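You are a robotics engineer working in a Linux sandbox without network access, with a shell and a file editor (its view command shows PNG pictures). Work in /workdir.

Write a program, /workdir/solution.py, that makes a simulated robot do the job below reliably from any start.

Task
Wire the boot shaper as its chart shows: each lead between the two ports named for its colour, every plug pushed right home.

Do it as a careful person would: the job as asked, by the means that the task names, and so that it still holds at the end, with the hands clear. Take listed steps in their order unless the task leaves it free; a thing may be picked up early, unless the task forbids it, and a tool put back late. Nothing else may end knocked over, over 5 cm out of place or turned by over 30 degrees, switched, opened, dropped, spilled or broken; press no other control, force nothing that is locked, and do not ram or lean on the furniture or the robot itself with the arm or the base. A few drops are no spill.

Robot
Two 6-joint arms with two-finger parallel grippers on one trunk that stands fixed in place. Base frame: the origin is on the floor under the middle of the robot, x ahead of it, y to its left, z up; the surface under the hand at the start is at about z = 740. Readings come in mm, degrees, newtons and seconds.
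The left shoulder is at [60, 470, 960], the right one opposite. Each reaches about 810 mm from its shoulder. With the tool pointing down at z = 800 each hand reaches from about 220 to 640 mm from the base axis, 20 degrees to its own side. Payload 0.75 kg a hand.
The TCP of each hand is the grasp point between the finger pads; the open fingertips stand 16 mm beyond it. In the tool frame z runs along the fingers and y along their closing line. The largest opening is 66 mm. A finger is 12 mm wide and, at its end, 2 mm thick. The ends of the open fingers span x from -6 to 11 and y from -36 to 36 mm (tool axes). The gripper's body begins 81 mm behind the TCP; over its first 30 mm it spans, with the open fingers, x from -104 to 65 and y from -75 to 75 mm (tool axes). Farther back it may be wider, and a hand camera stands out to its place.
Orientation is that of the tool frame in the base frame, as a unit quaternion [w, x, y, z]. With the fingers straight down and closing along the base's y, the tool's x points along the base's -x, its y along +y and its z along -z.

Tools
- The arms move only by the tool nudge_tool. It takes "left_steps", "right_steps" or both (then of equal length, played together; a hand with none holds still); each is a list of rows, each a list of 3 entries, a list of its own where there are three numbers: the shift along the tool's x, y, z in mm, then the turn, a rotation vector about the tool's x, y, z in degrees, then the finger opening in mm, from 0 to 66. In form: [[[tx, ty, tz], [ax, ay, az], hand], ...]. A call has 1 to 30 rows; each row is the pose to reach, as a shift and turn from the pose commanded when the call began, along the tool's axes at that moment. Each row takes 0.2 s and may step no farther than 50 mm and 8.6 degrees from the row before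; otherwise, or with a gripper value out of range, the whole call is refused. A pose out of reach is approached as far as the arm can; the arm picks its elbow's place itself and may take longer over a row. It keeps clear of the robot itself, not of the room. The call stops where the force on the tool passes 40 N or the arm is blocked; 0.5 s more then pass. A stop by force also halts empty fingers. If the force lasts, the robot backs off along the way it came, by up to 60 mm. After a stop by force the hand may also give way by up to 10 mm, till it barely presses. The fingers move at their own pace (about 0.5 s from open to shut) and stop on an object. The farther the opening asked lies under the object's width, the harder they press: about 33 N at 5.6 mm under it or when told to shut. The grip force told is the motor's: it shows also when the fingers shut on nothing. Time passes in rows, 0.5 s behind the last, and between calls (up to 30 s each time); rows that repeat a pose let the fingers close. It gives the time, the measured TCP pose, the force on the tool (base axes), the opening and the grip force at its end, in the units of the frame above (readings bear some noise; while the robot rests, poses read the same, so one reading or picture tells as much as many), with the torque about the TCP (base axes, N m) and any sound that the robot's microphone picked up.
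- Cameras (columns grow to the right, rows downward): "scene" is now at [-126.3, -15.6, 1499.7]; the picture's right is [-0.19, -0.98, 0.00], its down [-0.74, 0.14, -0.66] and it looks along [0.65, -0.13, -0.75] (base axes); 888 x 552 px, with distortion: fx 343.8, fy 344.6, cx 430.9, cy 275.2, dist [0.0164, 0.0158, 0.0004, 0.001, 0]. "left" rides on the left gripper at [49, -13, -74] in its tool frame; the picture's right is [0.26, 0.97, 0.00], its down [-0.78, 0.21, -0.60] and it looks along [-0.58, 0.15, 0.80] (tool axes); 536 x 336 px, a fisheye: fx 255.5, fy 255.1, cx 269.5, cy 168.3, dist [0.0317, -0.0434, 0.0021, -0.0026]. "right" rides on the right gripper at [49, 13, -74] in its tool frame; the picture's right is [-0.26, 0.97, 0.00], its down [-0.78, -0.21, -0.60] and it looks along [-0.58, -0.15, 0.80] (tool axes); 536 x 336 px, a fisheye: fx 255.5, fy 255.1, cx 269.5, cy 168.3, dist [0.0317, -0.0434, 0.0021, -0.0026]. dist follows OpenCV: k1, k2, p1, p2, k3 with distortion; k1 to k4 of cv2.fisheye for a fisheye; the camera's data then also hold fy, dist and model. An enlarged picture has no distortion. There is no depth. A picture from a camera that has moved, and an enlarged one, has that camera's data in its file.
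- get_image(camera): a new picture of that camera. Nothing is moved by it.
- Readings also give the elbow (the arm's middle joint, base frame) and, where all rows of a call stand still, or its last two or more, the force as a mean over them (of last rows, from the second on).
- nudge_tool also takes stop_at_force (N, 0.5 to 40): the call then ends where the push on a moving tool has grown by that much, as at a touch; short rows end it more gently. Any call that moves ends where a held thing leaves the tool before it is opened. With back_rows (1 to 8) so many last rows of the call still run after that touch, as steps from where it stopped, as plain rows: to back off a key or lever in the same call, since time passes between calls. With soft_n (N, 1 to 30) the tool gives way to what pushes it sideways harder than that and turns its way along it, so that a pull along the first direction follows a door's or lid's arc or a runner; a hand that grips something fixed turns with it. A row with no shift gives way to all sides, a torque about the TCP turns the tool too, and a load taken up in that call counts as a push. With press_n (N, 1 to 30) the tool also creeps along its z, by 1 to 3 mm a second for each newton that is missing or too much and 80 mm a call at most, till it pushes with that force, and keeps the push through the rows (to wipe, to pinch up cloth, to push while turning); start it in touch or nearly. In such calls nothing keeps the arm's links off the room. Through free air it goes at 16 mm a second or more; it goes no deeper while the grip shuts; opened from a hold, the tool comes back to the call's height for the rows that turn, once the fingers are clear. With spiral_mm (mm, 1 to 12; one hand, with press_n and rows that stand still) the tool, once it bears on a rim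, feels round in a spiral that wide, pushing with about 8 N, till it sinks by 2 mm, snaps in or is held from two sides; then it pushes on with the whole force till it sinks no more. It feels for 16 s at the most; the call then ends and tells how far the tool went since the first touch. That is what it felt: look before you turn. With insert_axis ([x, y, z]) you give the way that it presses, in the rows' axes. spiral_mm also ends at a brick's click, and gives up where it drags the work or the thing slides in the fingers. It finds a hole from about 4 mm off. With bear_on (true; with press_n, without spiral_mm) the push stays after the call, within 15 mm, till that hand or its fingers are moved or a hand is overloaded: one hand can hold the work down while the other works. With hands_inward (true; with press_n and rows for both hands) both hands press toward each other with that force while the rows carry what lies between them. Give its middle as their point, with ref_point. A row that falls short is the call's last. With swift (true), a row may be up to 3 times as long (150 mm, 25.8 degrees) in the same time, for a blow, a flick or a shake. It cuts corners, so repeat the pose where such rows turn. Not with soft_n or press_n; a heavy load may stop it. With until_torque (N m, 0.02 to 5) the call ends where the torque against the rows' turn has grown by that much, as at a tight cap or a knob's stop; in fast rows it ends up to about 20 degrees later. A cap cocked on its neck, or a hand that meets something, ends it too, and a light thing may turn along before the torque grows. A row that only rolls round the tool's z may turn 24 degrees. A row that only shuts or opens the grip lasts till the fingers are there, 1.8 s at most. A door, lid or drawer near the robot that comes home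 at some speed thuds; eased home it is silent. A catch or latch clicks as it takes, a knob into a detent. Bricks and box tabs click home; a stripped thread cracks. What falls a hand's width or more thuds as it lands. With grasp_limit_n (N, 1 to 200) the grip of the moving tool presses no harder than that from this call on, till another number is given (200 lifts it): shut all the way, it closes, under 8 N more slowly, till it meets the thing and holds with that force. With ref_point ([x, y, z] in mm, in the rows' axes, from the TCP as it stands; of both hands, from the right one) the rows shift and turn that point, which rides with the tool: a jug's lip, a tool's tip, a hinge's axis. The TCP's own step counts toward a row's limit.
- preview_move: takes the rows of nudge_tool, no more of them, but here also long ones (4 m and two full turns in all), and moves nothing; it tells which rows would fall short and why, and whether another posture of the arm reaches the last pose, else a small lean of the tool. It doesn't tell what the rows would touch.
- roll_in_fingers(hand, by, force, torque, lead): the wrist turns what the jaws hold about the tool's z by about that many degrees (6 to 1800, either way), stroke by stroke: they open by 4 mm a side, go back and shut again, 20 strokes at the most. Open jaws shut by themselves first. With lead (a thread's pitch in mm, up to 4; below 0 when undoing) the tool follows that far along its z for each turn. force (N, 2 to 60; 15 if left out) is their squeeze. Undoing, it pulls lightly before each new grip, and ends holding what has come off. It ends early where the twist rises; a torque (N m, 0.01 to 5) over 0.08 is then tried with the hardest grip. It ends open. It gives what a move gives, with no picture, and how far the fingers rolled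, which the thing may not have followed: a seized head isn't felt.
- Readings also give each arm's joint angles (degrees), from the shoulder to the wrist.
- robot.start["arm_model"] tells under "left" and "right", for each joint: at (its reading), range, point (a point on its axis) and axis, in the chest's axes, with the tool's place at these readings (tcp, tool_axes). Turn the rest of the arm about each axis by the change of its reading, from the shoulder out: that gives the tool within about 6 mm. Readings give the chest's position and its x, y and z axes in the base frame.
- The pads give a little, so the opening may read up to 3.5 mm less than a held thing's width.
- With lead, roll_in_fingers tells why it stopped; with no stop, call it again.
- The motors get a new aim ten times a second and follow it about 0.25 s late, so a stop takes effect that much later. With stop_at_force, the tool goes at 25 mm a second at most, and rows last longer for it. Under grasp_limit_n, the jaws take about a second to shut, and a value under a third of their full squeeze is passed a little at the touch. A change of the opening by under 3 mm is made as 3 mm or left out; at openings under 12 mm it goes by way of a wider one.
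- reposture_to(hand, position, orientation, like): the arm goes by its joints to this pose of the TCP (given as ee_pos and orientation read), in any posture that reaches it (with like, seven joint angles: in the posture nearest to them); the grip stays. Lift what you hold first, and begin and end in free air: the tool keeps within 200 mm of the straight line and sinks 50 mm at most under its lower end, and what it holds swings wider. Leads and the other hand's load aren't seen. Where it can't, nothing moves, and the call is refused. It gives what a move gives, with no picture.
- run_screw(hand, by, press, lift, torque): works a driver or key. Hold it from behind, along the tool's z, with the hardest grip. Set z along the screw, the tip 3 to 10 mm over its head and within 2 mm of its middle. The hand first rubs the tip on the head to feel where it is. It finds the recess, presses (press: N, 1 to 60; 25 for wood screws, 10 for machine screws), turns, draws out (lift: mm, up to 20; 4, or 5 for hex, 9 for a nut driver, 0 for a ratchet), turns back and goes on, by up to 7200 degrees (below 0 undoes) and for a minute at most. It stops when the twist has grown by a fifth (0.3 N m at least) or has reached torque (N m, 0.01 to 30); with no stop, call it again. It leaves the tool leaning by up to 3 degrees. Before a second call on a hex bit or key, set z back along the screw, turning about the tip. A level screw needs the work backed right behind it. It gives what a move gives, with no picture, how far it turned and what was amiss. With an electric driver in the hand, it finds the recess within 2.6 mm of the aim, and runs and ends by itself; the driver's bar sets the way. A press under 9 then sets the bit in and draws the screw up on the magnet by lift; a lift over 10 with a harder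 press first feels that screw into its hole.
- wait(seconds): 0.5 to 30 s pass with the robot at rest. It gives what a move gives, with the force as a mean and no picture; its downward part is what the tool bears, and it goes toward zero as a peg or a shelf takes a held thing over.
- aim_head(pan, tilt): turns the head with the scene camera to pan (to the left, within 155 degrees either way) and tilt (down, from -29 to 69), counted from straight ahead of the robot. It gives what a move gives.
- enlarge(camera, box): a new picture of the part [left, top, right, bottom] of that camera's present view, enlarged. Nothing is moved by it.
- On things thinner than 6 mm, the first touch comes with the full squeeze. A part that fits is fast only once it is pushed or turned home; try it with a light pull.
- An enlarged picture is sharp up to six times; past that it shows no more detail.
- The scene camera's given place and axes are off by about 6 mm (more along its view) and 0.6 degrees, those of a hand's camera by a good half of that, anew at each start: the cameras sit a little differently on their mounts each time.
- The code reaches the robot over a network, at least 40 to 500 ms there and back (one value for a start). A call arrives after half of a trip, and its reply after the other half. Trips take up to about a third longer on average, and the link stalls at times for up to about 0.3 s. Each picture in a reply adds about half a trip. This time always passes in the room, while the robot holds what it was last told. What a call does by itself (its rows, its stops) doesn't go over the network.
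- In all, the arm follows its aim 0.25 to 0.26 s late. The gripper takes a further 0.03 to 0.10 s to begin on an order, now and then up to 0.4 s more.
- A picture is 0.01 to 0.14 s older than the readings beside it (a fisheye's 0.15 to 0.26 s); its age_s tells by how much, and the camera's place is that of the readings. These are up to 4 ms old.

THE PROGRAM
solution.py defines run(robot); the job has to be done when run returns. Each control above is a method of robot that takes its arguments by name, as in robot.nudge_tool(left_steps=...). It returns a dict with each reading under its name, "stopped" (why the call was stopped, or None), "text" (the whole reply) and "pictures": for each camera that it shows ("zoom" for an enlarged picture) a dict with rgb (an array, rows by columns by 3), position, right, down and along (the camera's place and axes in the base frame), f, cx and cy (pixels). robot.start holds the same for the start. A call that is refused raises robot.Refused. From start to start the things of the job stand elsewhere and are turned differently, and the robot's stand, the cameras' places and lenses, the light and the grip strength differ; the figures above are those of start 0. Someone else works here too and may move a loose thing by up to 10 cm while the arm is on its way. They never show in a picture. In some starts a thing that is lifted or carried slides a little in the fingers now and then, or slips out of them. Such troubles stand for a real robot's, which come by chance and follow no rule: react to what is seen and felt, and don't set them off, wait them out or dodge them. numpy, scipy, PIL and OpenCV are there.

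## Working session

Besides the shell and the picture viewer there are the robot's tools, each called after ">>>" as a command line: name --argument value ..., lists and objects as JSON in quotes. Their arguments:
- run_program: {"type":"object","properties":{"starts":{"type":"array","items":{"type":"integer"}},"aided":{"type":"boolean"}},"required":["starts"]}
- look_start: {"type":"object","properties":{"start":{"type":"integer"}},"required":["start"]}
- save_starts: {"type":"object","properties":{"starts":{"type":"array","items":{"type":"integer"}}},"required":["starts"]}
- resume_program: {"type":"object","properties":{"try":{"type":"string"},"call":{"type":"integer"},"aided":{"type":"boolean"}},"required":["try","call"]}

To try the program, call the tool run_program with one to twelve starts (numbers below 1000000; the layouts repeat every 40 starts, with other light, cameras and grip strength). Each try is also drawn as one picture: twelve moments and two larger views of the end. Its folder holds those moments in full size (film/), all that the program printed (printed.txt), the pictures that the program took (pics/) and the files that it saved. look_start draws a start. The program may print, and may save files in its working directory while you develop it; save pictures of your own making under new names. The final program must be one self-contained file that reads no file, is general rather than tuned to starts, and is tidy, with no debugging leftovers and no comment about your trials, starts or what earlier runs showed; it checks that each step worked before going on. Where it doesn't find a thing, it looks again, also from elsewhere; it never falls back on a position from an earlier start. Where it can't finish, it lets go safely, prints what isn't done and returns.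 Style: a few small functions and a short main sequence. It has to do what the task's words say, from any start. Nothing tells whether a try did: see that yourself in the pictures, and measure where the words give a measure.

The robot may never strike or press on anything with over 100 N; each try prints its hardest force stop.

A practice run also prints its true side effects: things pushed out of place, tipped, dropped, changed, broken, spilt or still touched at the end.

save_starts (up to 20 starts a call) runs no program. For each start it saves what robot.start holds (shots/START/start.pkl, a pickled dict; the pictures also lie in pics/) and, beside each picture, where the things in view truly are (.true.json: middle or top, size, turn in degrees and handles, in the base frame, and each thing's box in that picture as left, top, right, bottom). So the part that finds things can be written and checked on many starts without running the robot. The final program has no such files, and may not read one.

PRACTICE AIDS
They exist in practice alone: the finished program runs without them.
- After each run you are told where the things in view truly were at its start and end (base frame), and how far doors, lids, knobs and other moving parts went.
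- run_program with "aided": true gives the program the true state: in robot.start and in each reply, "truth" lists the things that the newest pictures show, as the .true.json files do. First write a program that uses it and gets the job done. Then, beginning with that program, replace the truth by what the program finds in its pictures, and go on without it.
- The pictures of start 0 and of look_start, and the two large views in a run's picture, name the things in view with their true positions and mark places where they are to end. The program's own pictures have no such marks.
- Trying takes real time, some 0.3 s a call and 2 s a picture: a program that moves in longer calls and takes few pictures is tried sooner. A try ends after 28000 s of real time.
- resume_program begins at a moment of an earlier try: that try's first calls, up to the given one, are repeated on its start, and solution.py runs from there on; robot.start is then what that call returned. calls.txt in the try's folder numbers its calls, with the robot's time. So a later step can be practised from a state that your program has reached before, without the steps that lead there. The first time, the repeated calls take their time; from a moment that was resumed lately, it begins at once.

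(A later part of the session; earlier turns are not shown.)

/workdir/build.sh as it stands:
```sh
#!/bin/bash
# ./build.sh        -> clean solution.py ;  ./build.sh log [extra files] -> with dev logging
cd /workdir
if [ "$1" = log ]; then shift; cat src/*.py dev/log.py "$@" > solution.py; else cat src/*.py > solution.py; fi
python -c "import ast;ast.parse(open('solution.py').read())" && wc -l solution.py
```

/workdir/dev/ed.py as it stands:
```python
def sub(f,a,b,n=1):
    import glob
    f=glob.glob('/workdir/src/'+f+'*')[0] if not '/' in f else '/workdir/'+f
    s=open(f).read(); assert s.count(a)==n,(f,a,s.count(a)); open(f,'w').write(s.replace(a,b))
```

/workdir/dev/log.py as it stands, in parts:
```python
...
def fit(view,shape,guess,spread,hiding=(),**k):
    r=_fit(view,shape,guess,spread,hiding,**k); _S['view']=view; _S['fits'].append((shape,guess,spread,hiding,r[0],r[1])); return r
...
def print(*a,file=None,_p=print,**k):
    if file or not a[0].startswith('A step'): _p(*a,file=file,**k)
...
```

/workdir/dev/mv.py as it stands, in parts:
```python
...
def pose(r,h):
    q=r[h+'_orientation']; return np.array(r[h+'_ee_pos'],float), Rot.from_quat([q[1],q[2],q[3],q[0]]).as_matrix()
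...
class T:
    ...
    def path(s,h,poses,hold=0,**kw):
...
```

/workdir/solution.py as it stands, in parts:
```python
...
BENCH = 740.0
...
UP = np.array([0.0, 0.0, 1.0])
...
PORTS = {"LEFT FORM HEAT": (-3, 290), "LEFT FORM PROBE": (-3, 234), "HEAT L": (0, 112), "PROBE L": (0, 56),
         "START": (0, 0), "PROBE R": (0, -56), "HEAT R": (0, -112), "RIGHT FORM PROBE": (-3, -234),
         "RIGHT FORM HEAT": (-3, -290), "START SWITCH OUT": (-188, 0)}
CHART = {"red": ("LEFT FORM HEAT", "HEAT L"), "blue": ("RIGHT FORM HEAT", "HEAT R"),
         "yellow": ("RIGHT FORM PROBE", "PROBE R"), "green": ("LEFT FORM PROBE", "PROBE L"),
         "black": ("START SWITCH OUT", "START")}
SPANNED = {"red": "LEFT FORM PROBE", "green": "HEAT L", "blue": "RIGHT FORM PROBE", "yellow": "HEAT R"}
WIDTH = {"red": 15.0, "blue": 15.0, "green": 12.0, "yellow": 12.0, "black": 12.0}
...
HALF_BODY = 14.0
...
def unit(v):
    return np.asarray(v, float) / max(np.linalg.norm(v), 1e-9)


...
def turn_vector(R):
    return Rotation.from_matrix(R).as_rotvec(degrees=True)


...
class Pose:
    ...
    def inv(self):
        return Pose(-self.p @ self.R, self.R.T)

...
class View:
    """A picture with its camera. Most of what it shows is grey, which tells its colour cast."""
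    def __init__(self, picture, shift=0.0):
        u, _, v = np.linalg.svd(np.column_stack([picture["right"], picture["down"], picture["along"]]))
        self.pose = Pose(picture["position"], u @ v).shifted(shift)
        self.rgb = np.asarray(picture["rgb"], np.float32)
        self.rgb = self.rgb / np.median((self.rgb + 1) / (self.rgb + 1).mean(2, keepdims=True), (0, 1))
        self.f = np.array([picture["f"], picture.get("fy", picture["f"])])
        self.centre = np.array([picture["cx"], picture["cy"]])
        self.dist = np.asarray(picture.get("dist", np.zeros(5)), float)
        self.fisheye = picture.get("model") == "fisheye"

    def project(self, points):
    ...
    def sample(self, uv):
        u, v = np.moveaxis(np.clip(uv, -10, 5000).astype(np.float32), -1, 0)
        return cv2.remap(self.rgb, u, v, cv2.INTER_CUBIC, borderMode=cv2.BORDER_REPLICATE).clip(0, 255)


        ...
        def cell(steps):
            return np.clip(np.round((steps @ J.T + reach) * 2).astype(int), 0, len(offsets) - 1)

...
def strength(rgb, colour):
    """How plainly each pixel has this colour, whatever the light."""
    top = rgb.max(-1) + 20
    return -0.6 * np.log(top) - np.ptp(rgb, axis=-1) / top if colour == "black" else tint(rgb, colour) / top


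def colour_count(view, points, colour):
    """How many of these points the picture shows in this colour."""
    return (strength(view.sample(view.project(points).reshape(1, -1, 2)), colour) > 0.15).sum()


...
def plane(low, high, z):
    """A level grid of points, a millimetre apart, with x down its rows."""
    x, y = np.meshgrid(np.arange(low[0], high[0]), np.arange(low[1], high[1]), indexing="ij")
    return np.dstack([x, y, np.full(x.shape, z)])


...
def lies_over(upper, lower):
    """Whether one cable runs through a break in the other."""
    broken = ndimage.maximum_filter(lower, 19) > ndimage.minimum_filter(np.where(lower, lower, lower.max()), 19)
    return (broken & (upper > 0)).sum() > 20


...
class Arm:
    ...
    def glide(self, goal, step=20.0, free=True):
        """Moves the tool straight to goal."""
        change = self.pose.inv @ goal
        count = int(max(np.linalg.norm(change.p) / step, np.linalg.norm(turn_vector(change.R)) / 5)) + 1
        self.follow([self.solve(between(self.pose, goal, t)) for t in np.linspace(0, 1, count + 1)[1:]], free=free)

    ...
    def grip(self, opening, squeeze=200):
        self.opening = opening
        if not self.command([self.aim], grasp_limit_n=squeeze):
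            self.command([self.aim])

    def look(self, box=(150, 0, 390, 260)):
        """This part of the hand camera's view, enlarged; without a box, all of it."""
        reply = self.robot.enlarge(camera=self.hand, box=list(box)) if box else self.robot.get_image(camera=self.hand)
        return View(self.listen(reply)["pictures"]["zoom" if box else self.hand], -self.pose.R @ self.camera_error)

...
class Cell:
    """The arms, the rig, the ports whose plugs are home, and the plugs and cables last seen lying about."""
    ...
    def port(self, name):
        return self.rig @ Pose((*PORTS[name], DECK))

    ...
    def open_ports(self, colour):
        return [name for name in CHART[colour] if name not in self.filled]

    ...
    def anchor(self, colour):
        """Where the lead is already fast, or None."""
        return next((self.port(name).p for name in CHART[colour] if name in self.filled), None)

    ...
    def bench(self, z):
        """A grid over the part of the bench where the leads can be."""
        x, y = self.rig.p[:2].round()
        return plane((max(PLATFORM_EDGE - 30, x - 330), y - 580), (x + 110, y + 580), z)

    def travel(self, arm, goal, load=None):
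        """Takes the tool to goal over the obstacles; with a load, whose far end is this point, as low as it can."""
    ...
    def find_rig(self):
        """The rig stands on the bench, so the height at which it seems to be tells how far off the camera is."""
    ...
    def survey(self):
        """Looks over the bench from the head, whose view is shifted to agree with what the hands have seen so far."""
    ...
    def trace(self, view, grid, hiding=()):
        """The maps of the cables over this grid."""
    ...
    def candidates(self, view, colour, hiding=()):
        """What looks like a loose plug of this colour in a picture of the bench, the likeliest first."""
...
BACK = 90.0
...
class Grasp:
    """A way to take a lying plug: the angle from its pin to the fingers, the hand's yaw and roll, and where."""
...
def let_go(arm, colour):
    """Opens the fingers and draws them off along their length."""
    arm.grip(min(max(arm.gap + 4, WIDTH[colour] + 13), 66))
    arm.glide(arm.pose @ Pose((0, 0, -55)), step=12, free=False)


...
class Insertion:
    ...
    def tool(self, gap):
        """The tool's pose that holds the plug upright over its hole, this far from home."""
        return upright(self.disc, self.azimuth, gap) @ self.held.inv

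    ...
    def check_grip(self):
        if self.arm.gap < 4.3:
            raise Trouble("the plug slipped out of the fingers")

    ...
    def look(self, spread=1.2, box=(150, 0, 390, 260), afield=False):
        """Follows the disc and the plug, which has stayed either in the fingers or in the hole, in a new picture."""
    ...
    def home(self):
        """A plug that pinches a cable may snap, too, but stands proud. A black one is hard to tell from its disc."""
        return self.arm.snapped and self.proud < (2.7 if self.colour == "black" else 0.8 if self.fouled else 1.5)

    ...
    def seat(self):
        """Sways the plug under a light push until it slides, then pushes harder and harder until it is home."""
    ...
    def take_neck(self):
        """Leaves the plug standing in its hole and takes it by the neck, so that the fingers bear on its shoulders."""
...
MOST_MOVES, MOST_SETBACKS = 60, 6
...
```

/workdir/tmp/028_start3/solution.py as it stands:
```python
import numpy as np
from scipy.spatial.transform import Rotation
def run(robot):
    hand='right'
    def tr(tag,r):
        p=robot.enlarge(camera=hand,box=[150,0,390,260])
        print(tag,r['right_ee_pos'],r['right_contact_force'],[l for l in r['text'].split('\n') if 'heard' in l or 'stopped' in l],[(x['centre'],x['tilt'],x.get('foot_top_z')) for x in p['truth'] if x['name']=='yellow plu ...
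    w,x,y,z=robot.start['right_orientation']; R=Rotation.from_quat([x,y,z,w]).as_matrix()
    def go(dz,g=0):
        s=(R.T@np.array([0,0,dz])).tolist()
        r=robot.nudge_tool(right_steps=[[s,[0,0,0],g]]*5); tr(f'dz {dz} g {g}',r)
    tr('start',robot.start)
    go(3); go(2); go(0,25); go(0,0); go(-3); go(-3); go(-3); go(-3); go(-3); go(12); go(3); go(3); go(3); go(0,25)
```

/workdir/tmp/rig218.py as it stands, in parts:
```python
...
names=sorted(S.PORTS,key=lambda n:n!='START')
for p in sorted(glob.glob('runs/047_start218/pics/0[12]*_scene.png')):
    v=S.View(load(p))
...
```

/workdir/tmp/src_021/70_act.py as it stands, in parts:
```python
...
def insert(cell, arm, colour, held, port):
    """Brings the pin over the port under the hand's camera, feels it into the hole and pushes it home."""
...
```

View /workdir/tmp/a.png

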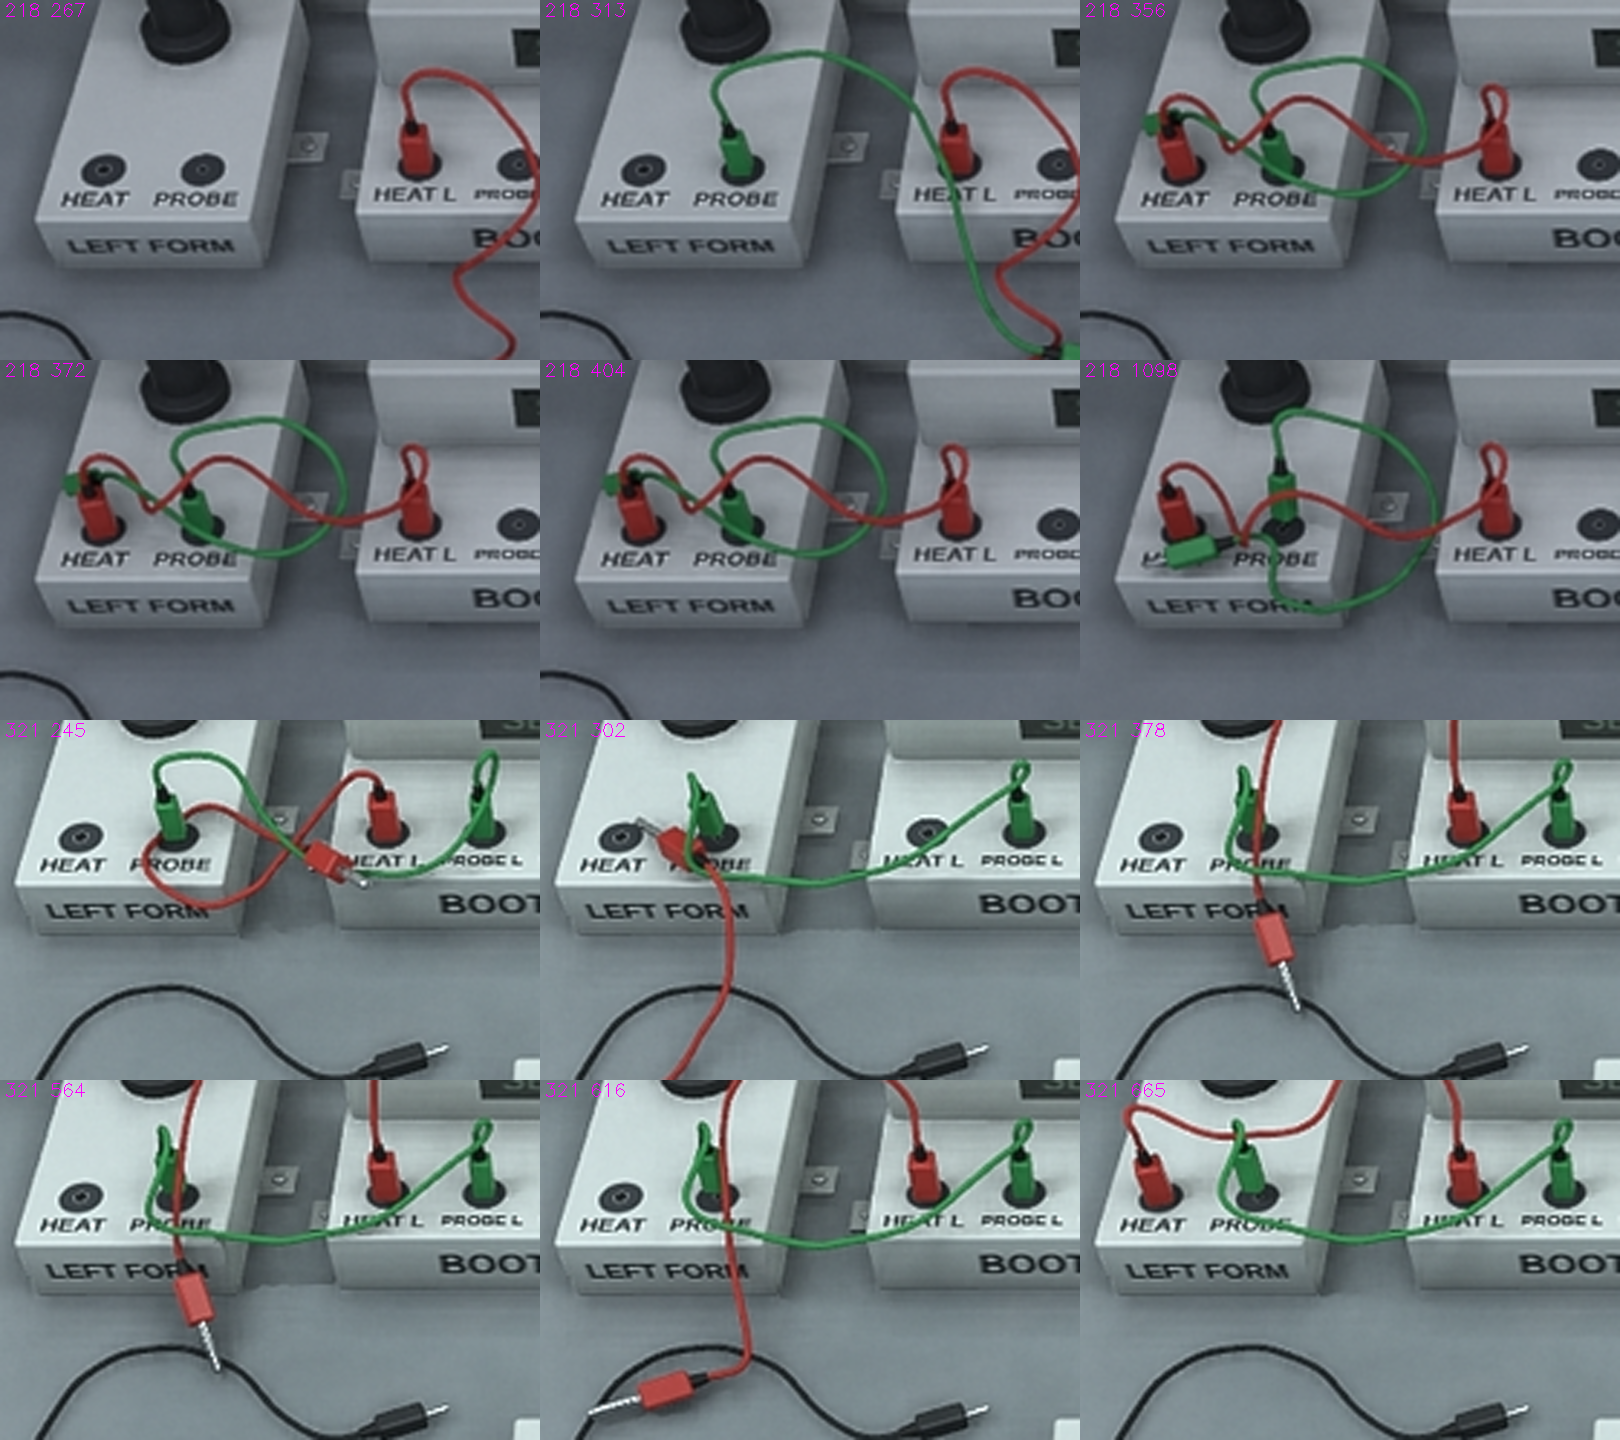

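View /workdir/tmp/b.png

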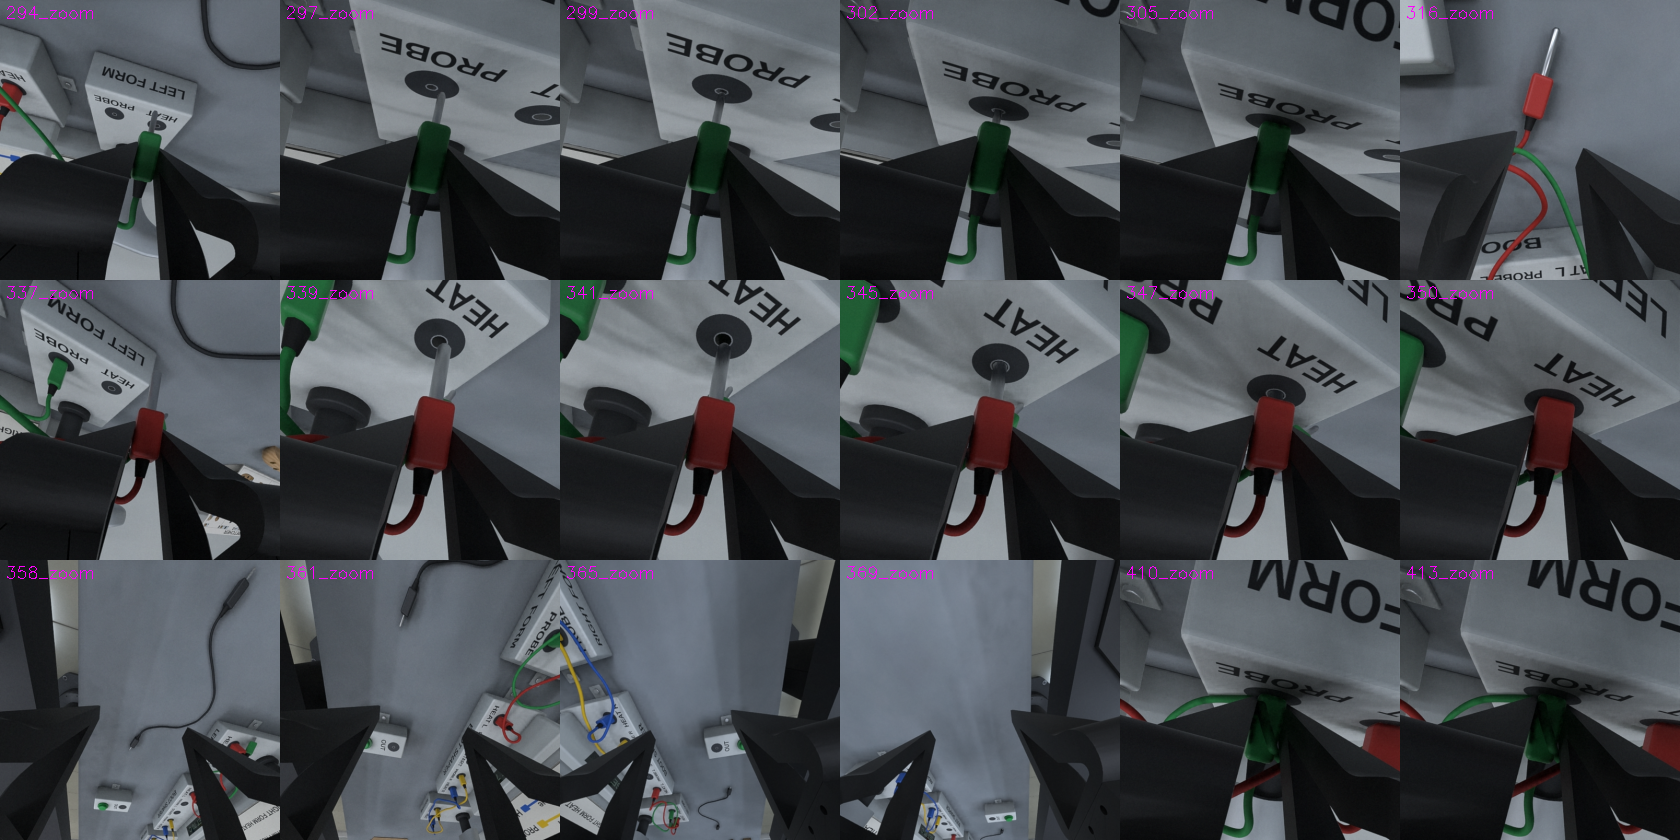

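```bash
cd /workdir && cat > tmp/cross.py <<'E'
import cv2,json,numpy as np,sys,glob
sys.path.insert(0,'.')
import solution as S
from PIL import Image
def load(p):
    d=json.load(open(p[:-4]+'.json')); d['rgb']=np.array(Image.open(p).convert('RGB')); return d
class R:
    def __init__(s,d): s.sc=[p for p in sorted(glob.glob(d+'/pics/0[0-3]*scene.png')) if not p.endswith('000_scene.png')]
    def aim_head(s,**k): pass
    def get_image(s,**k): return {'pictures':{'scene':load(s.sc.pop(0))}}
    def enlarge(s,**k): return {'pictures':{'zoom':load(s.z)}}
S.Arm=lambda *a:None
out=[]
for run,n,filled in (('048_start218',313,['HEAT L','LEFT FORM PROBE']),('048_start321',155,['HEAT L','PROBE L']),('048_start321',181,['HEAT L','PROBE L'])):
    r=R('runs/'+run); c=S.Cell(r); c.clear=lambda:None; c.find_rig(); r.z=f'runs/{run}/pics/{n}_zoom.png'
    c.holds=lambda *a:True; c.filled={p:type('P',(),{'colour':'red'}) for p in filled}; c.survey()
    print(run,n,'g/r',S.lies_over(c.cables['green'],c.cables['red']),'r/g',S.lies_over(c.cables['red'],c.cables['green']),[(k,p.p.round()) for k in('red','green') for p in c.loose[k]])
    g=c.bench(742); im=c.view.sample(c.view.project(g))[...,::-1].astype(np.uint8); m=im*0
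    for k,col in (('red',(0,0,255)),('green',(0,255,0))): m[c.cables[k]>0]=col
    out.append(cv2.resize(np.vstack([im[::-1,::-1][40:340,260:640],m[::-1,::-1][40:340,260:640]]),(608,960),interpolation=cv2.INTER_CUBIC))
cv2.imwrite('tmp/a.png',np.hstack(out))
E
python tmp/cross.py; cat src/60_plan.py | sed -n 150,345p
```

```text
048_start218 313 g/r False r/g False [('red', array([381., 126., 748.])), ('green', array([418.,  79., 746.]))]
048_start321 155 g/r False r/g False [('red', array([547., 223., 748.])), ('green', array([400., 167., 746.]))]
048_start321 181 g/r False r/g False [('red', array([493.,  68., 748.])), ('green', array([400., 161., 746.]))]
    def lost_end(self):
        """The point where the cable goes out of sight; None if nothing of it is seen."""
        known = [plug.p for plug in self.cell.loose[self.colour]] + ([] if self.anchor is None else [self.anchor])
        spans = np.linalg.norm(self.cable[:, None] - np.reshape(known, (-1, 3)), axis=2)
        return cheapest(zip(self.cell.room(self.cable) - np.where(spans < SPAN, spans, 0).sum(1), self.cable))[1]

    def mate(self, plug):
        """The lead's other loose plug, or a guess at it; None if that one is in a port."""
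        if not self.unsure:
            return next((other for other in self.cell.loose[self.colour] if other is not plug), None)
        end = self.lost_end()
        return chord(plug((-240, 0, 0)) if end is None or distance(end, plug.p) < 120 else end, plug.p)

    def points_of(self, colours):
        """Points on what is seen of these leads."""
        cell = self.cell
        plugs = [plug((x, 0, 0)) for colour in colours for plug in cell.loose[colour] for x in (0, 25)]
        return np.vstack([cell.bench(BENCH)[sum(cell.cables[colour] for colour in colours) > 0][::10], *plugs])

    def takes(self, target):
        """The cost, hand and grasp of the cheapest workable grasp of each kind.

        A hand that is turned round, and the more so an upright one, may hook its camera into a fastened lead's arch.
        """
        kinds = {}
        for grasp, hand in product(all_grasps(self.colour), HANDS):
            kind = hand, grasp.kind
            best = kinds.get(kind, (np.inf,))
            if grasp.cost < best[0]:
                hooking = 7 * (grasp.tilt - 47) if grasp.turned and self.anchor is not None else 0
                kinds[kind] = cheapest([best, (grasp_cost(self.cell, hand, target, grasp) + hooking, hand, grasp)])
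        return [take for take in kinds.values() if take[0] < np.inf]

    def onward(self, hand, mate):
        """The cost and name of the best port for a plug in this hand, with what that does to the mate."""
        ways = []
        for port in self.ports:
            cost, point = self.stances.get((hand, port), np.inf), self.cell.port(port).p
            if mate and cost < np.inf:
                end, drag = trailing(self.cell, mate, point, TETHER)
                hemmed = 9 * max(60 - self.cell.room(end.p), 0) + 3 * max(170 - distance(mate.p, point), 0)
                cost += drag + min(hemmed, 400)
            ways.append((cost, port))
        return cheapest(ways)

    def within(self, point, length):
        return self.anchor is None or distance(point, self.anchor) < length

    def free_points(self, room):
        """Points of the bench that have this much room and that the lead can reach."""
        grid = self.cell.bench(BENCH + WIDTH[self.colour] / 2)[:-170:22, ::30].reshape(-1, 3)
        grid = grid[(self.cell.room(grid) > room) & (grid[:, 0] > max(PLATFORM_EDGE + 80, self.cell.rig.p[0] - 280))]
        return [point for point in grid if self.within(point, SLACK)]

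    def overlap(self, plug, mate, point, tail, pinned):
        """The cost of what still lies beyond these points, or on the rig, once the whole lead is drawn to here."""
        old, new = distance(plug.p, mate.p), distance(point, tail)
        bow = chord(plug.p, mate.p).inv(self.cable[::30])
        laid = chord(point, tail)(bow[(np.abs(bow[:, 1]) < 130) & (bow[:, 0] < 0)] * (new / old, 1, 1))
        ahead, aside, _ = (laid[:, None] - pinned).T
        beyond = ((ahead + 35) * (np.abs(aside) < 20)).max(0, initial=0)
        cost = 5 * beyond.sum() / max(len(laid), 1) + 2 * beyond.max(initial=0) + 30 * (self.cell.room(laid) < 0).sum()
        return cost + 8 * max(old - new, 0) + angle(point - tail, plug.p - mate.p)

    def places(self, plug, mate):
        """The cost of bringing the plug to each free point, its pose there in line with its cable, and the mate's."""
        cell, found = self.cell, []
        others = [other.p for plugs in cell.loose.values() for other in plugs if other is not plug] + cell.bad_spots
        covered = [cell.port(port).p for port, colour in cell.covered.items() if colour == self.colour and self.waiting]
        cables, pinned = self.points_of(set(CHART) - {self.colour}), self.pinned and self.points_of([self.pinned])
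        for point in self.free_points(45):
            if mate:
                end, cost = trailing(cell, mate, point)
                cost += self.unsure * 2 * max(90 - distance(end.p, mate.p), 0)
                cost += self.overlap(plug, mate, point, end.p, pinned) if self.pinned else 0
            else:
                end, cost = Pose(self.anchor), 0.3 * max(180 - distance(point, self.anchor), 0)
                cost += sum(4 * max(105 - angle((point - end.p) * (1, 1, 0), port - end.p), 0) for port in covered)
            cost += 0.08 * distance(point, plug.p) + 0.5 * max(80 - cell.room(point), 0)
            cost += sum(1.5 * max(70 - distance(point, other), 0) for other in others)
            cost += 1.5 * (40 - np.linalg.norm(cables - point, axis=1).min(initial=40))
            found.append((cost, chord(point, end.p), mate and end))
        return sorted(found, key=lambda place: place[0])

    def pivot(self, hand, places):
        """The cost, spot and port of the best way for this hand to swivel its plug on the bench and go on to a port."""
        best = (LIMIT, None, None)
        for cost, place, mate in places:
            onward, port = self.onward(hand, mate) if cost < best[0] else (np.inf, None)
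            for yaw in range(-105, 106, 15):
                taut = 0 if self.anchor is None else distance(place.p, self.anchor) + 0.6 * abs(yaw) - SLACK + 20
                total = PIVOT + cost + onward + 0.3 * abs(yaw) + max(taut, 0)
                if total < best[0]:
                    laid = place @ Pose(R=about(2, yaw))
                    total += grasp_cost(self.cell, hand, laid, self.pressing)
                    best = cheapest([best, (total, laid @ self.pressing.tool, port)])
        return best

    def prospect(self, plug, mate):
        """The cost of going on with a plug that is to lie so, which its cable may swing either way."""
        costs = np.full(3, 260 + 0.3 * min(abs(plug.p[1] - self.cell.port(port).p[1]) for port in self.ports))
        for hand in {hand for hand, _ in self.stances}:
            takes = [min(grasp_cost(self.cell, hand, plug @ Pose(R=about(2, yaw)), grasp) + extra
                         for grasp, extra in ((self.slanted, 0), (self.steep, PIVOT + 20))) for yaw in (-30, 0, 30)]
            costs = np.minimum(costs, self.onward(hand, mate)[0] + np.array(takes))
        return costs.mean()

    def insertion(self, plug, mate, takes, places):
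        """The best move that ends with this plug in a port. It may not swing a loose lead far round on the way."""
        best = (LIMIT, None)
        places = [place for place in places if not mate or angle(place[1].R[:, 0], plug.p - mate.p) < 55]
        for hand in {hand for hand, _ in self.stances}:
            onward, port = self.onward(hand, mate)
            ways = {"insertable": (onward, None, port), "pivotable": self.pivot(hand, places)}
            for kind, (cost, spot, port) in ways.items():
                best = cheapest([best] + [(cost + take + 120 * self.unsure, Move(hand, plug, grasp, spot, port))
                                          for take, by, grasp in takes if by == hand and getattr(grasp, kind)])
        return best

    def relocation(self, plug, takes, places, limit):
        """The best move, under this cost, that lays the plug where the lead is easier to go on with."""
        best, easiest = (limit, None), cheapest(takes)[0]
        for cost, place, mate in places:
            if cost + easiest < best[0] and distance(place.p, plug.p) > 50 and self.within(place.p, TETHER + 10):
                cost += min(self.prospect(place, mate), self.prospect(mate, place) if mate else np.inf)
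                for (take, hand, grasp), yaw in product(takes, (0, -25, 25, -50, 50)):
                    total, laid = cost + take + 0.5 * abs(yaw), place @ Pose(R=about(2, yaw))
                    if total < best[0]:
                        total += grasp_cost(self.cell, hand, laid, grasp.squared) - grasp.squared.cost
                        best = cheapest([best, (total, Move(hand, plug, grasp, laid @ grasp.squared.tool, None))])
        return best

    def plug_move(self):
        """The best move of one of the loose plugs, or None."""
        plugs, best, toll = self.cell.loose[self.colour], (LIMIT, None), 70 + 15 * self.cell.tries[self.colour]
        for plug in plugs:
            mate, takes = self.mate(plug), self.takes(plug)
            if takes:
                places = self.places(plug, mate)
                best = best if self.waiting else cheapest([best, self.insertion(plug, mate, takes, places)])
                cost, move = self.relocation(plug, takes, places, best[0] - toll if best[1] else LIMIT)
                best = (cost + toll, move) if move else best
        return best[1]

    def tug(self):
        """A move that takes the cable near a hidden or hemmed-in end and draws that end into the open; or None."""
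        cell, plugs, best = self.cell, self.cell.loose[self.colour], (np.inf, None)
        pieces = [piece for piece in cable_poses(self.cable) if self.anchor is None or not self.within(piece.p, 100)]
        if not pieces:
            return None
        end = self.lost_end() if self.unsure else plugs[cell.tries[self.colour] % len(plugs)].p
        shifts = [point - end for point in self.free_points(70) if distance(point, end) > 70]
        shifts = sorted(shifts, key=np.linalg.norm)[:12]
        for piece in sorted(pieces, key=lambda piece: distance(piece.p, end)):
            far = (0.6 if self.anchor is None else 3) * abs(distance(piece.p, end) - 50)
            for (take, hand, grasp), shift in product(self.takes(piece) if far < best[0] else (), shifts):
                laid = piece.shifted(shift * (1, 1, 0))
                cost = far + take + 0.3 * np.linalg.norm(shift) + (90 - grasp.tilt)
                slack = self.within(laid.p, 190) or not self.within(piece.p, distance(laid.p, self.anchor))
                if cost < best[0] and grasp.rear == BODY and slack:
                    cost += grasp_cost(cell, hand, laid, grasp)
                    best = cheapest([best, (cost, Move(hand, piece, grasp, laid @ grasp.tool, None, True))])
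        return best[1]

    def retreat(self, hand, port):
        """The tool pose that lays down a plug from this port so far off that the whole lead follows into the open."""
        start = Pose(self.cell.port(port).p)
        places = [(cost + 3 * max(120 - distance(end.p, start.p), 0), place, end)
                  for cost, place, end in self.places(start, start)]
        move = self.relocation(start, [(0, hand, self.slanted)], places, np.inf)[1]
        if move is None:
            raise Trouble("there is no room to lay the lead down")
        return move.spot
```

View /workdir/tmp/a.png

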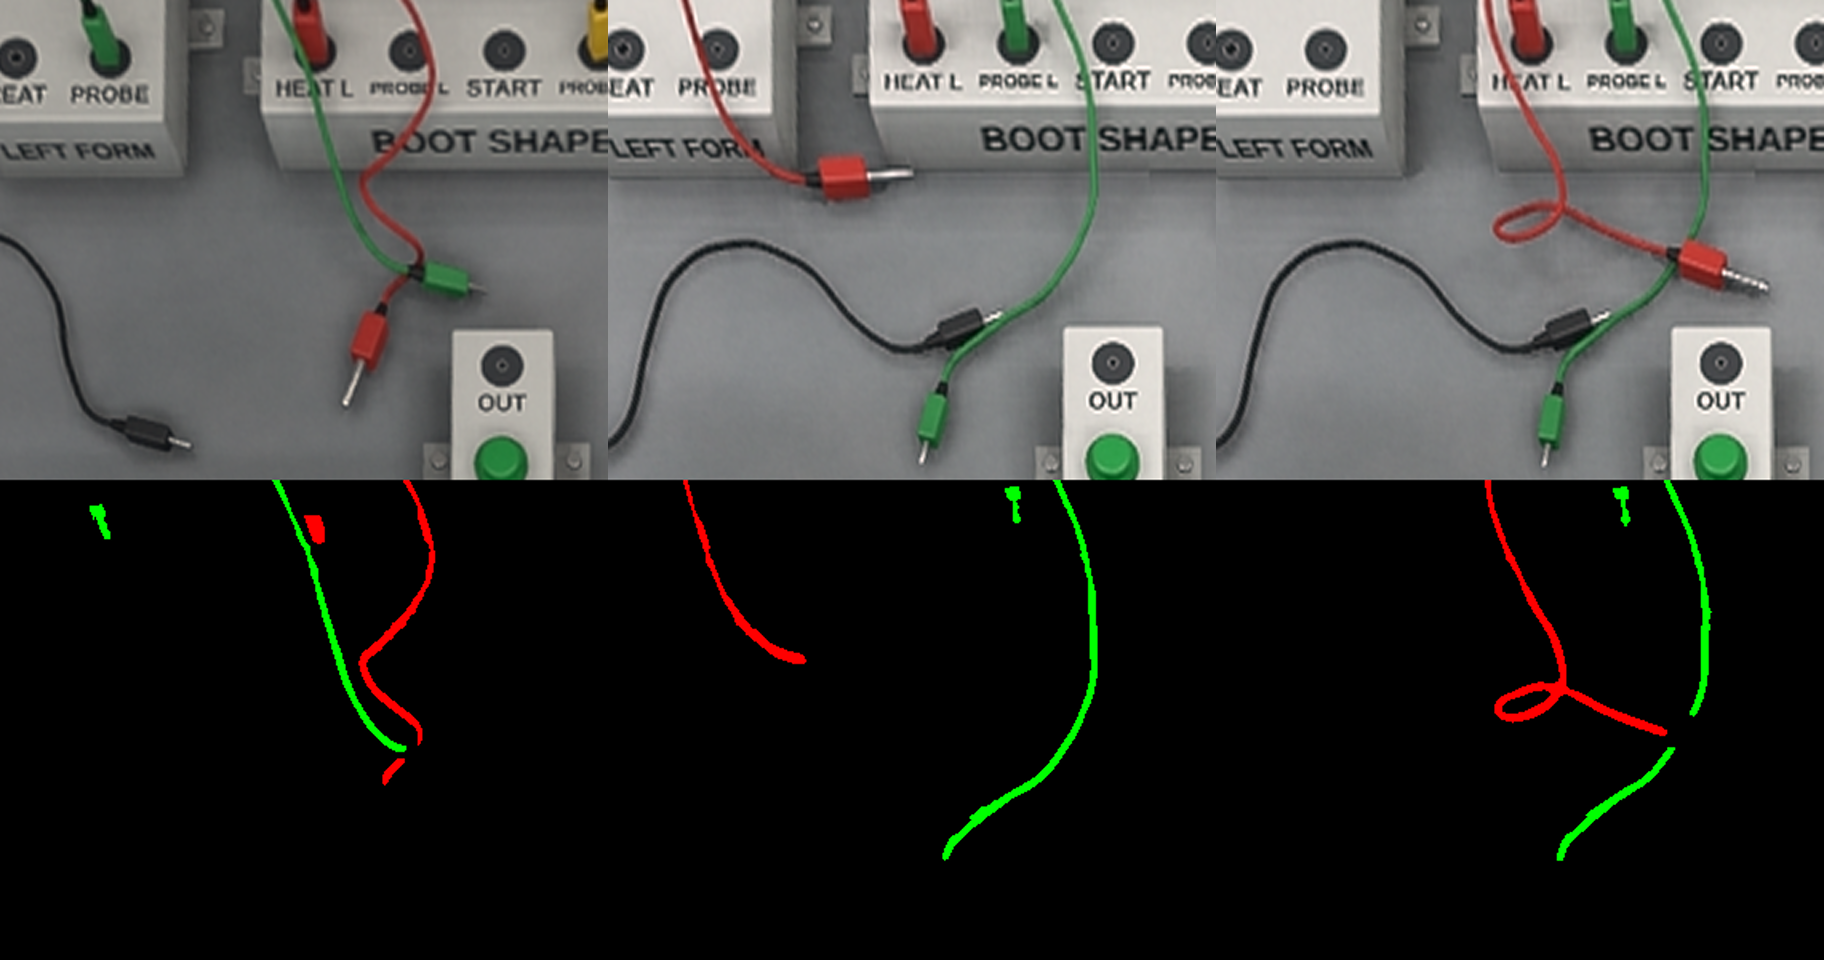

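```bash
cd /workdir && cat > tmp/e6.py <<'E'
import sys; sys.path.insert(0,'dev')
from ed import sub
sub('90','''def next_lead(cell):''','''def rests_on(cell, upper, lower):
    """Whether a loose plug lies across another lead's cable, which it hides there and would hook if that is lifted."""
    cable = cell.cables[lower] > 0
    points, stretches = cell.bench(BENCH)[cable], cell.cables[lower][cable]
    return any(len(set(stretches[np.linalg.norm(points - plug((-16, 0, -6)), axis=1) < 21])) > 1
               for plug in cell.loose[upper])


def next_lead(cell):''')
sub('90','''        covers = [(other, lead) for other, lead in product(above, side)
                  if other != lead and lies_over(cell.cables[other], cell.cables[lead])]''','''        covers = [(other, lead) for other, lead in product(above, side) if other != lead
                  and (lies_over(cell.cables[other], cell.cables[lead]) or rests_on(cell, other, lead))]''')
sub('90','''    """Whether a loose lead lies over another, or has been drawn off it only as far as a plug's neck."""
''','''    """Whether a loose lead lies over another, or has been drawn off it only as far as a plug's neck.

    A lead that is fast at one end slides off another, unless it lies there with its plug.
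    """
    if cell.anchor(upper) is not None:
        return upper in SPANNED and rests_on(cell, upper, lower)
''')
sub('90','''    return cell.anchor(upper) is None and (caught or lies_over(cell.cables[upper], cell.cables[lower]))''','''    return caught or lies_over(cell.cables[upper], cell.cables[lower])''')
E
python tmp/e6.py && ./build.sh && cat > tmp/rest.py <<'E'
import cv2,json,numpy as np,sys,glob,pickle
sys.path.insert(0,'.')
import solution as S
from PIL import Image
from multiprocessing import Pool
def load(p):
    d=json.load(open(p[:-4]+'.json')); d['rgb']=np.array(Image.open(p).convert('RGB')); return d
class R:
    def __init__(s,d): s.sc=[p for p in sorted(glob.glob(d+'/pics/0[0-3]*scene.png')) if not p.endswith('000_scene.png')]
    def aim_head(s,**k): pass
    def get_image(s,**k): return {'pictures':{'scene':load(s.sc.pop(0))}}
    def enlarge(s,**k): return {'pictures':{'zoom':load(s.z)}}
S.Arm=lambda *a:None
COL={p:c for c,ps in S.CHART.items() for p in ps}
def one(d):
    r=R(d); c=S.Cell(r); c.clear=lambda:None; c.find_rig(); out=[]; lifts=[]
    zs=[]
    for p in sorted(glob.glob(d+'/pics/*zoom.json'),key=lambda p:int(p.split('/')[-1].split('_')[0])):
        j=json.load(open(p))
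        if j['position'][2]>1300 and j['f']<1000: zs.append(p[:-5]+'.png')
    for z in zs[:22]:
        r.z=z
        v=S.View(load(z),c.shift)
        if c.view is None: c.survey()
        c.view=v
        c.filled={p:type('P',(),{'colour':COL[p]}) for p in S.PORTS if COL[p]!='black' and S.colour_count(v,c.port(p)(list(S.product([-4],range(-4,5,2),range(8,26,4)))),COL[p])>17}
        for p in c.filled:
            rgb=v.sample(v.project(c.port(p)(list(S.product((-3,-1.5,0),(-2,0,2),[0]))))[None])[0]
            lifts.append((z,p,max(S.strength(rgb,k).max() for k in S.SPANNED),np.max([S.strength(rgb,k) for k in S.SPANNED],0).mean()))
        anch=[k for k in S.SPANNED if len(c.open_ports(k))==1]
        if len(anch)<2: continue
        c.loose={k:c.candidates(v,k)[:1] for k in anch}; c.cables=c.trace(v,c.bench(742))
        for u in anch:
            for l in anch:
                if u!=l and S.rests_on(c,u,l):
                    p=c.loose[u][0].p; g=S.plane(p[:2]-75,p[:2]+75,742); im=v.sample(v.project(g))[::-1,::-1,::-1].astype(np.uint8)[:150,:150]
                    im=cv2.resize(im,(300,300),interpolation=cv2.INTER_CUBIC); cv2.putText(im,f'{d[5:]} {z.split("/")[-1][:3]} {u}/{l}',(3,14),0,.45,(255,0,255),1); out.append(im)
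    return out,lifts
with Pool(2) as P: A=P.map(one,[d for d in sorted(glob.glob('runs/04[78]_*')) if d!='runs/047_start218'])
pickle.dump([l for _,L in A for l in L],open('tmp/lifts.pkl','wb'))
ims=[i for a,_ in A for i in a]; print(len(ims))
while len(ims)%6: ims.append(ims[0]*0)
cv2.imwrite('tmp/a.png',np.vstack([np.hstack(ims[i:i+6]) for i in range(0,len(ims),6)]))
L=pickle.load(open('tmp/lifts.pkl','rb')); print(len(L))
for l in sorted(L,key=lambda l:l[3])[:30]: print(l[0][5:],l[1],round(float(l[2]),2),round(float(l[3]),2))
E
time OMP_NUM_THREADS=1 python tmp/rest.py
```

```text
1726 solution.py
3
1561
048_start321/pics/707_zoom.png LEFT FORM PROBE 0.03 0.01
048_start321/pics/750_zoom.png LEFT FORM PROBE 0.03 0.01
048_start321/pics/665_zoom.png LEFT FORM PROBE 0.03 0.01
048_start321/pics/302_zoom.png LEFT FORM PROBE 0.19 0.08
048_start321/pics/616_zoom.png LEFT FORM PROBE 0.29 0.1
048_start333/pics/324_zoom.png HEAT R 0.34 0.19
048_start333/pics/426_zoom.png HEAT R 0.34 0.19
048_start333/pics/371_zoom.png HEAT R 0.35 0.19
048_start333/pics/415_zoom.png HEAT R 0.34 0.19
048_start333/pics/277_zoom.png HEAT R 0.35 0.19
048_start333/pics/454_zoom.png HEAT R 0.35 0.19
048_start333/pics/488_zoom.png HEAT R 0.36 0.2
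048_start333/pics/572_zoom.png HEAT R 0.36 0.2
048_start333/pics/529_zoom.png HEAT R 0.37 0.2
048_start229/pics/666_zoom.png HEAT R 0.35 0.22
048_start325/pics/657_zoom.png HEAT R 0.36 0.22
048_start325/pics/702_zoom.png HEAT R 0.35 0.22
048_start325/pics/578_zoom.png HEAT R 0.35 0.22
048_start325/pics/622_zoom.png HEAT R 0.34 0.23
048_start325/pics/532_zoom.png HEAT R 0.36 0.23
048_start329/pics/442_zoom.png RIGHT FORM PROBE 0.4 0.25
047_start207/pics/715_zoom.png HEAT R 0.33 0.25
048_start218/pics/438_zoom.png LEFT FORM PROBE 0.34 0.26
047_start207/pics/641_zoom.png HEAT R 0.34 0.26
048_start321/pics/251_zoom.png LEFT FORM PROBE 0.32 0.27
047_start207/pics/682_zoom.png HEAT R 0.33 0.27
048_start321/pics/245_zoom.png LEFT FORM PROBE 0.32 0.27
048_start321/pics/247_zoom.png LEFT FORM PROBE 0.31 0.27
048_start321/pics/249_zoom.png LEFT FORM PROBE 0.31 0.27
048_start218/pics/454_zoom.png LEFT FORM PROBE 0.35 0.27
real	2m6.258s
user	3m15.741s
sys	0m17.776s
```

View /workdir/tmp/a.png

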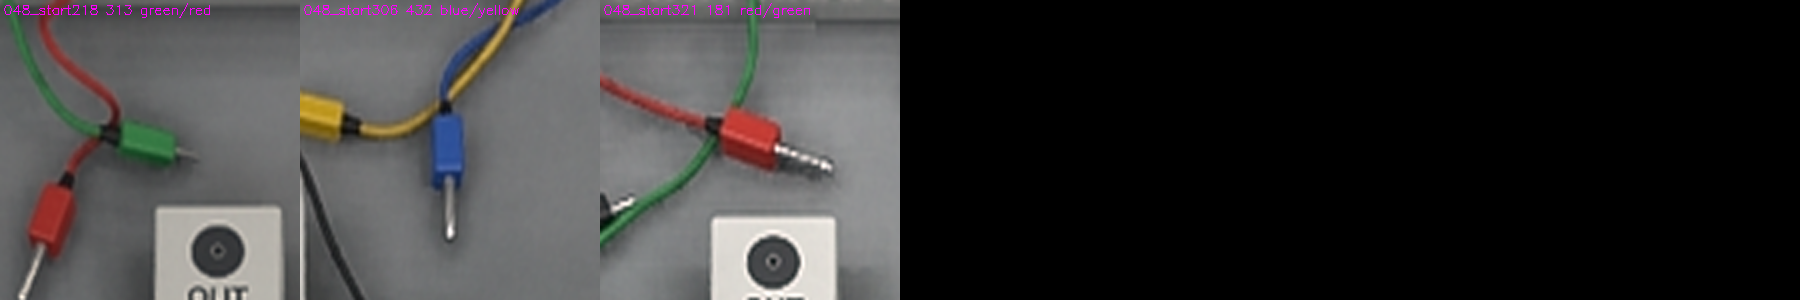

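```bash
cd /workdir && cat > tmp/e7.py <<'E'
import sys; sys.path.insert(0,'dev')
from ed import sub
sub('50','''        self.misses, self.taken, self.bad_spots = [], [], []
''','''        self.misses, self.taken, self.bad_spots, self.lifted = [], [], [], []
''')
sub('50','''        self.loose = {colour: self.candidates(self.view''','''        self.lifted = [plug for port, plug in self.filled.items() if plug.colour != "black" and self.bared(port)]
        self.loose = {colour: self.candidates(self.view''')
sub('50','''    def covers(self, colour, port):''','''    def bared(self, port):
        """Whether the head sees the middle of the port's disc, which a coloured plug hides when it is home."""
        middle = self.port(port)(list(product((-3, -1.5, 0), (-2, 0, 2), [0])))
        return not any(colour_count(self.view, middle, colour) for colour in SPANNED)

    def covers(self, colour, port):''')
sub('70','''    def unplug(self):
        """Takes the plug where it was left and draws it out. If it won't come it is pushed home again."""
        arm, self.held = self.arm, Grasp(self.colour, rear=0).tool.inv
        arm.opening, arm.snapped = WIDTH[self.colour] + 16, True
        self.cell.travel(arm, self.tool(0) @ Pose((0, 0, -BACK)))
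        arm.glide(self.tool(0), step=8, free=False)
        arm.grip(0)
        self.check_grip()
        self.look(2.5)
        self.done = False
''','''    def take_again(self, gap):
        """Takes hold of the plug that was left in its port and now stands about this far from home."""
        arm, self.held = self.arm, Grasp(self.colour, rear=0).tool.inv
        arm.opening, arm.snapped = WIDTH[self.colour] + 16, gap == 0
        self.standing = Pose((HALF_BODY + gap) * UP, self.standing.R)
        self.cell.travel(arm, self.tool(gap) @ Pose((0, 0, -BACK)))
        arm.glide(self.tool(gap), step=8, free=False)
        arm.grip(0)
        self.check_grip()
        self.look(2.5)
        self.done = False

    def reseat(self):
        """Pushes the plug home again after it has been pulled part way up."""
        self.take_again(7)
        self.seat()
        if not self.home():
            self.take_neck()
            self.seat()
        self.done = self.proud < 1.5

    def unplug(self):
        """Draws the plug out again. If it won't come it is pushed back home."""
        self.take_again(0)
''')
sub('90','''MOST_MOVES, MOST_SETBACKS = 60, 6''','''MOST_MOVES, MOST_SETBACKS, MOST_RESEATINGS = 60, 6, 3''')
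sub('90','''def attempt(step, cell):''','''def reseat(cell):
    """Pushes home a plug that some cable has pulled up since it went in."""
    plug = min(cell.lifted, key=lambda plug: cell.tries[plug.port])
    cell.tries[plug.port] += 1
    try:
        plug.reseat()
    finally:
        let_go(plug.arm, plug.colour)


def next_step(cell):
    """What is left to do, or None."""
    if len(cell.filled) < len(PORTS):
        return advance
    return reseat if any(cell.tries[plug.port] < MOST_RESEATINGS for plug in cell.lifted) else None


def attempt(step, cell):''')
sub('90','''            if not any(attempt(Cell.survey, cell) for _ in range(4)) or len(cell.filled) == len(PORTS):
                break
            attempt(advance, cell)
''','''            if not any(attempt(Cell.survey, cell) for _ in range(4)) or not next_step(cell):
                break
            attempt(next_step(cell), cell)
''')
sub('90','''            if port not in cell.filled or not cell.filled[port].done:
''','''            plug = cell.filled.get(port)
            if not plug or not plug.done or plug in cell.lifted:
''')
E
python tmp/e7.py && ./build.sh && grep -n "def upright" -A6 solution.py && sed -n '/^class Arm/,/def listen/p' solution.py && sed -n 120,200p dev/log.py && cat > tmp/d321.py <<'E'
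import sys,json
import numpy as np
from PIL import Image
sys.path.insert(0,'.')
import solution as S
p='runs/048_start321/pics/222_zoom.png'
d=json.load(open(p[:-4]+'.json')); d['rgb']=np.array(Image.open(p).convert('RGB')); v=S.View(d)
h,w=v.rgb.shape[:2]
def ray(u,vv): return v.pose.R@S.unit([(u*w/300-v.centre[0])/v.f[0],(vv*h/300-v.centre[1])/v.f[1],1])
disc,sh=max((S.fit(v,S.DISC,S.Pose(v.pose.p+depth*ray(158,87)),(4,4,4,2.5,2.5,.1)) for depth in range(85,135,5)),key=lambda f:f[1][0])
c=json.load(open('runs/048_start321/pics/206_left.json')); 
print(disc.p.round(1).tolist(),S.turn_vector(disc.R).round(1).tolist(),sh,v.pose.p,np.degrees(np.arctan2(*(disc.p-v.pose.p)[1::-1])))
M=np.column_stack([[0.26,0.97,0],[-0.78,0.21,-0.6],[-0.58,0.15,0.8]]); R=np.column_stack([c['right'],c['down'],c['along']])@np.linalg.inv(M); print(R.round(2),np.degrees(np.arctan2(R[1,2],R[0,2])))
E
python tmp/d321.py
```

```text
1764 solution.py
997:def upright(disc, azimuth, gap=0.0):
998-    """A plug's pose over a port, its upper face toward a hand that points this way; at gap 0 it is home."""
999-    return Pose(disc((0, 0, HALF_BODY + gap)), axes(-disc.R[:, 2], -heading(azimuth)))
1000-
1001-
1002-def stance(cell, hand, port, held):
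1003-    """The cost and azimuth of the best way for this hand to put a plug, held so, into the port."""
class Arm:
    """One arm. Its joints sag and trail their commands, so each move leads them by what was last seen of that."""

    def __init__(self, robot, hand):
        self.robot, self.hand, self.snapped = robot, hand, False
        self.read(robot.start)
        self.aim, self.opening = self.joints, 66.0
        self.sag, self.camera_error = np.zeros(6), np.zeros(3)

    def read(self, reply):
        w, x, y, z = reply[self.hand + "_orientation"]
        self.pose = Pose(reply[self.hand + "_ee_pos"], Rotation.from_quat([x, y, z, w]).as_matrix())
        self.joints = inverse(self.hand, self.pose)
        self.gap = reply[self.hand + "_finger_gap"]
        self.reply = self.listen(reply)

    def listen(self, reply):
    try: _sv(c)
    except Exception as e: log('TROUBLE survey',repr(e)[:200]); raise
    if h-set(c.filled): log('LOST',h-set(c.filled))
Cell.survey=_survey
_adv=advance
def advance(cell):
    try:
        pickle.dump((set(cell.filled),cell.tries,cell.shift,cell.shifts,(cell.rig.p,cell.rig.R),{h:(a.sag,a.camera_error,a.opening) for h,a in cell.arms.items()}),open(f"state_{_S['t']:.1f}.pkl",'wb'))
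        _adv(cell)
    except Exception as e:
        log('TROUBLE',repr(e)[:200])
        if not isinstance(e,Trouble):
            log(traceback.format_exc())
            if not isinstance(e,cell.robot.Refused): raise
        _S['bad']=_S.get('bad',0)+(.3 if 'no way' in repr(e) else 1)
        if _S['bad']>=_S.get('cap',13): raise _Enough()
        raise Trouble('')
    if sum(cell.tries.values())>=34 and len(cell.filled)<10: raise _Enough()
class _Enough(Exception): pass
def print(*a,file=None,_p=print,**k):
    if file or not a[0].startswith('A step'): _p(*a,file=file,**k)
_run=run
_wrap(Cell,'prepare',lambda r,c:_S.__setitem__('cell',c))
def _zooms():
    c=_S['cell']; c.clear()
    for port,I in c.filled.items():
        m=c.wide.project(c.port(port)((0,0,15))); v=c.enlarge(m-(74,46),m+(74,46)); _S['col']=I.colour
        _S['extra']=(port,c.port(port).p,c.port(port).R,I.disc.p,I.disc.R,I.standing.p,I.standing.R,I.azimuth,[x for x in (_S['truth'] or []) if x['name']==I.colour+' plug'])
        _save(v,'final',[])
def run(robot):
    try: _run(_Spy(robot)); _zooms()
    except _Enough: log('CAPPED')
    except Exception: log('CRASH',traceback.format_exc()); print('CRASH',traceback.format_exc()[-600:])
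    log('END real',int(_time.time()-_S['real']))
_wrap(Insertion,'align',lambda r,I,a:I.fouled and log('  FOULED'))
[570.0, 279.3, 779.9] [0.2, 2.6, -0.0] [0.97272727] [475.2 261.1 825.7] 10.876934847856058
[[-0.72 -0.09  0.69]
 [-0.07  0.99  0.06]
 [-0.69 -0.01 -0.72]] 4.888893586045372
```

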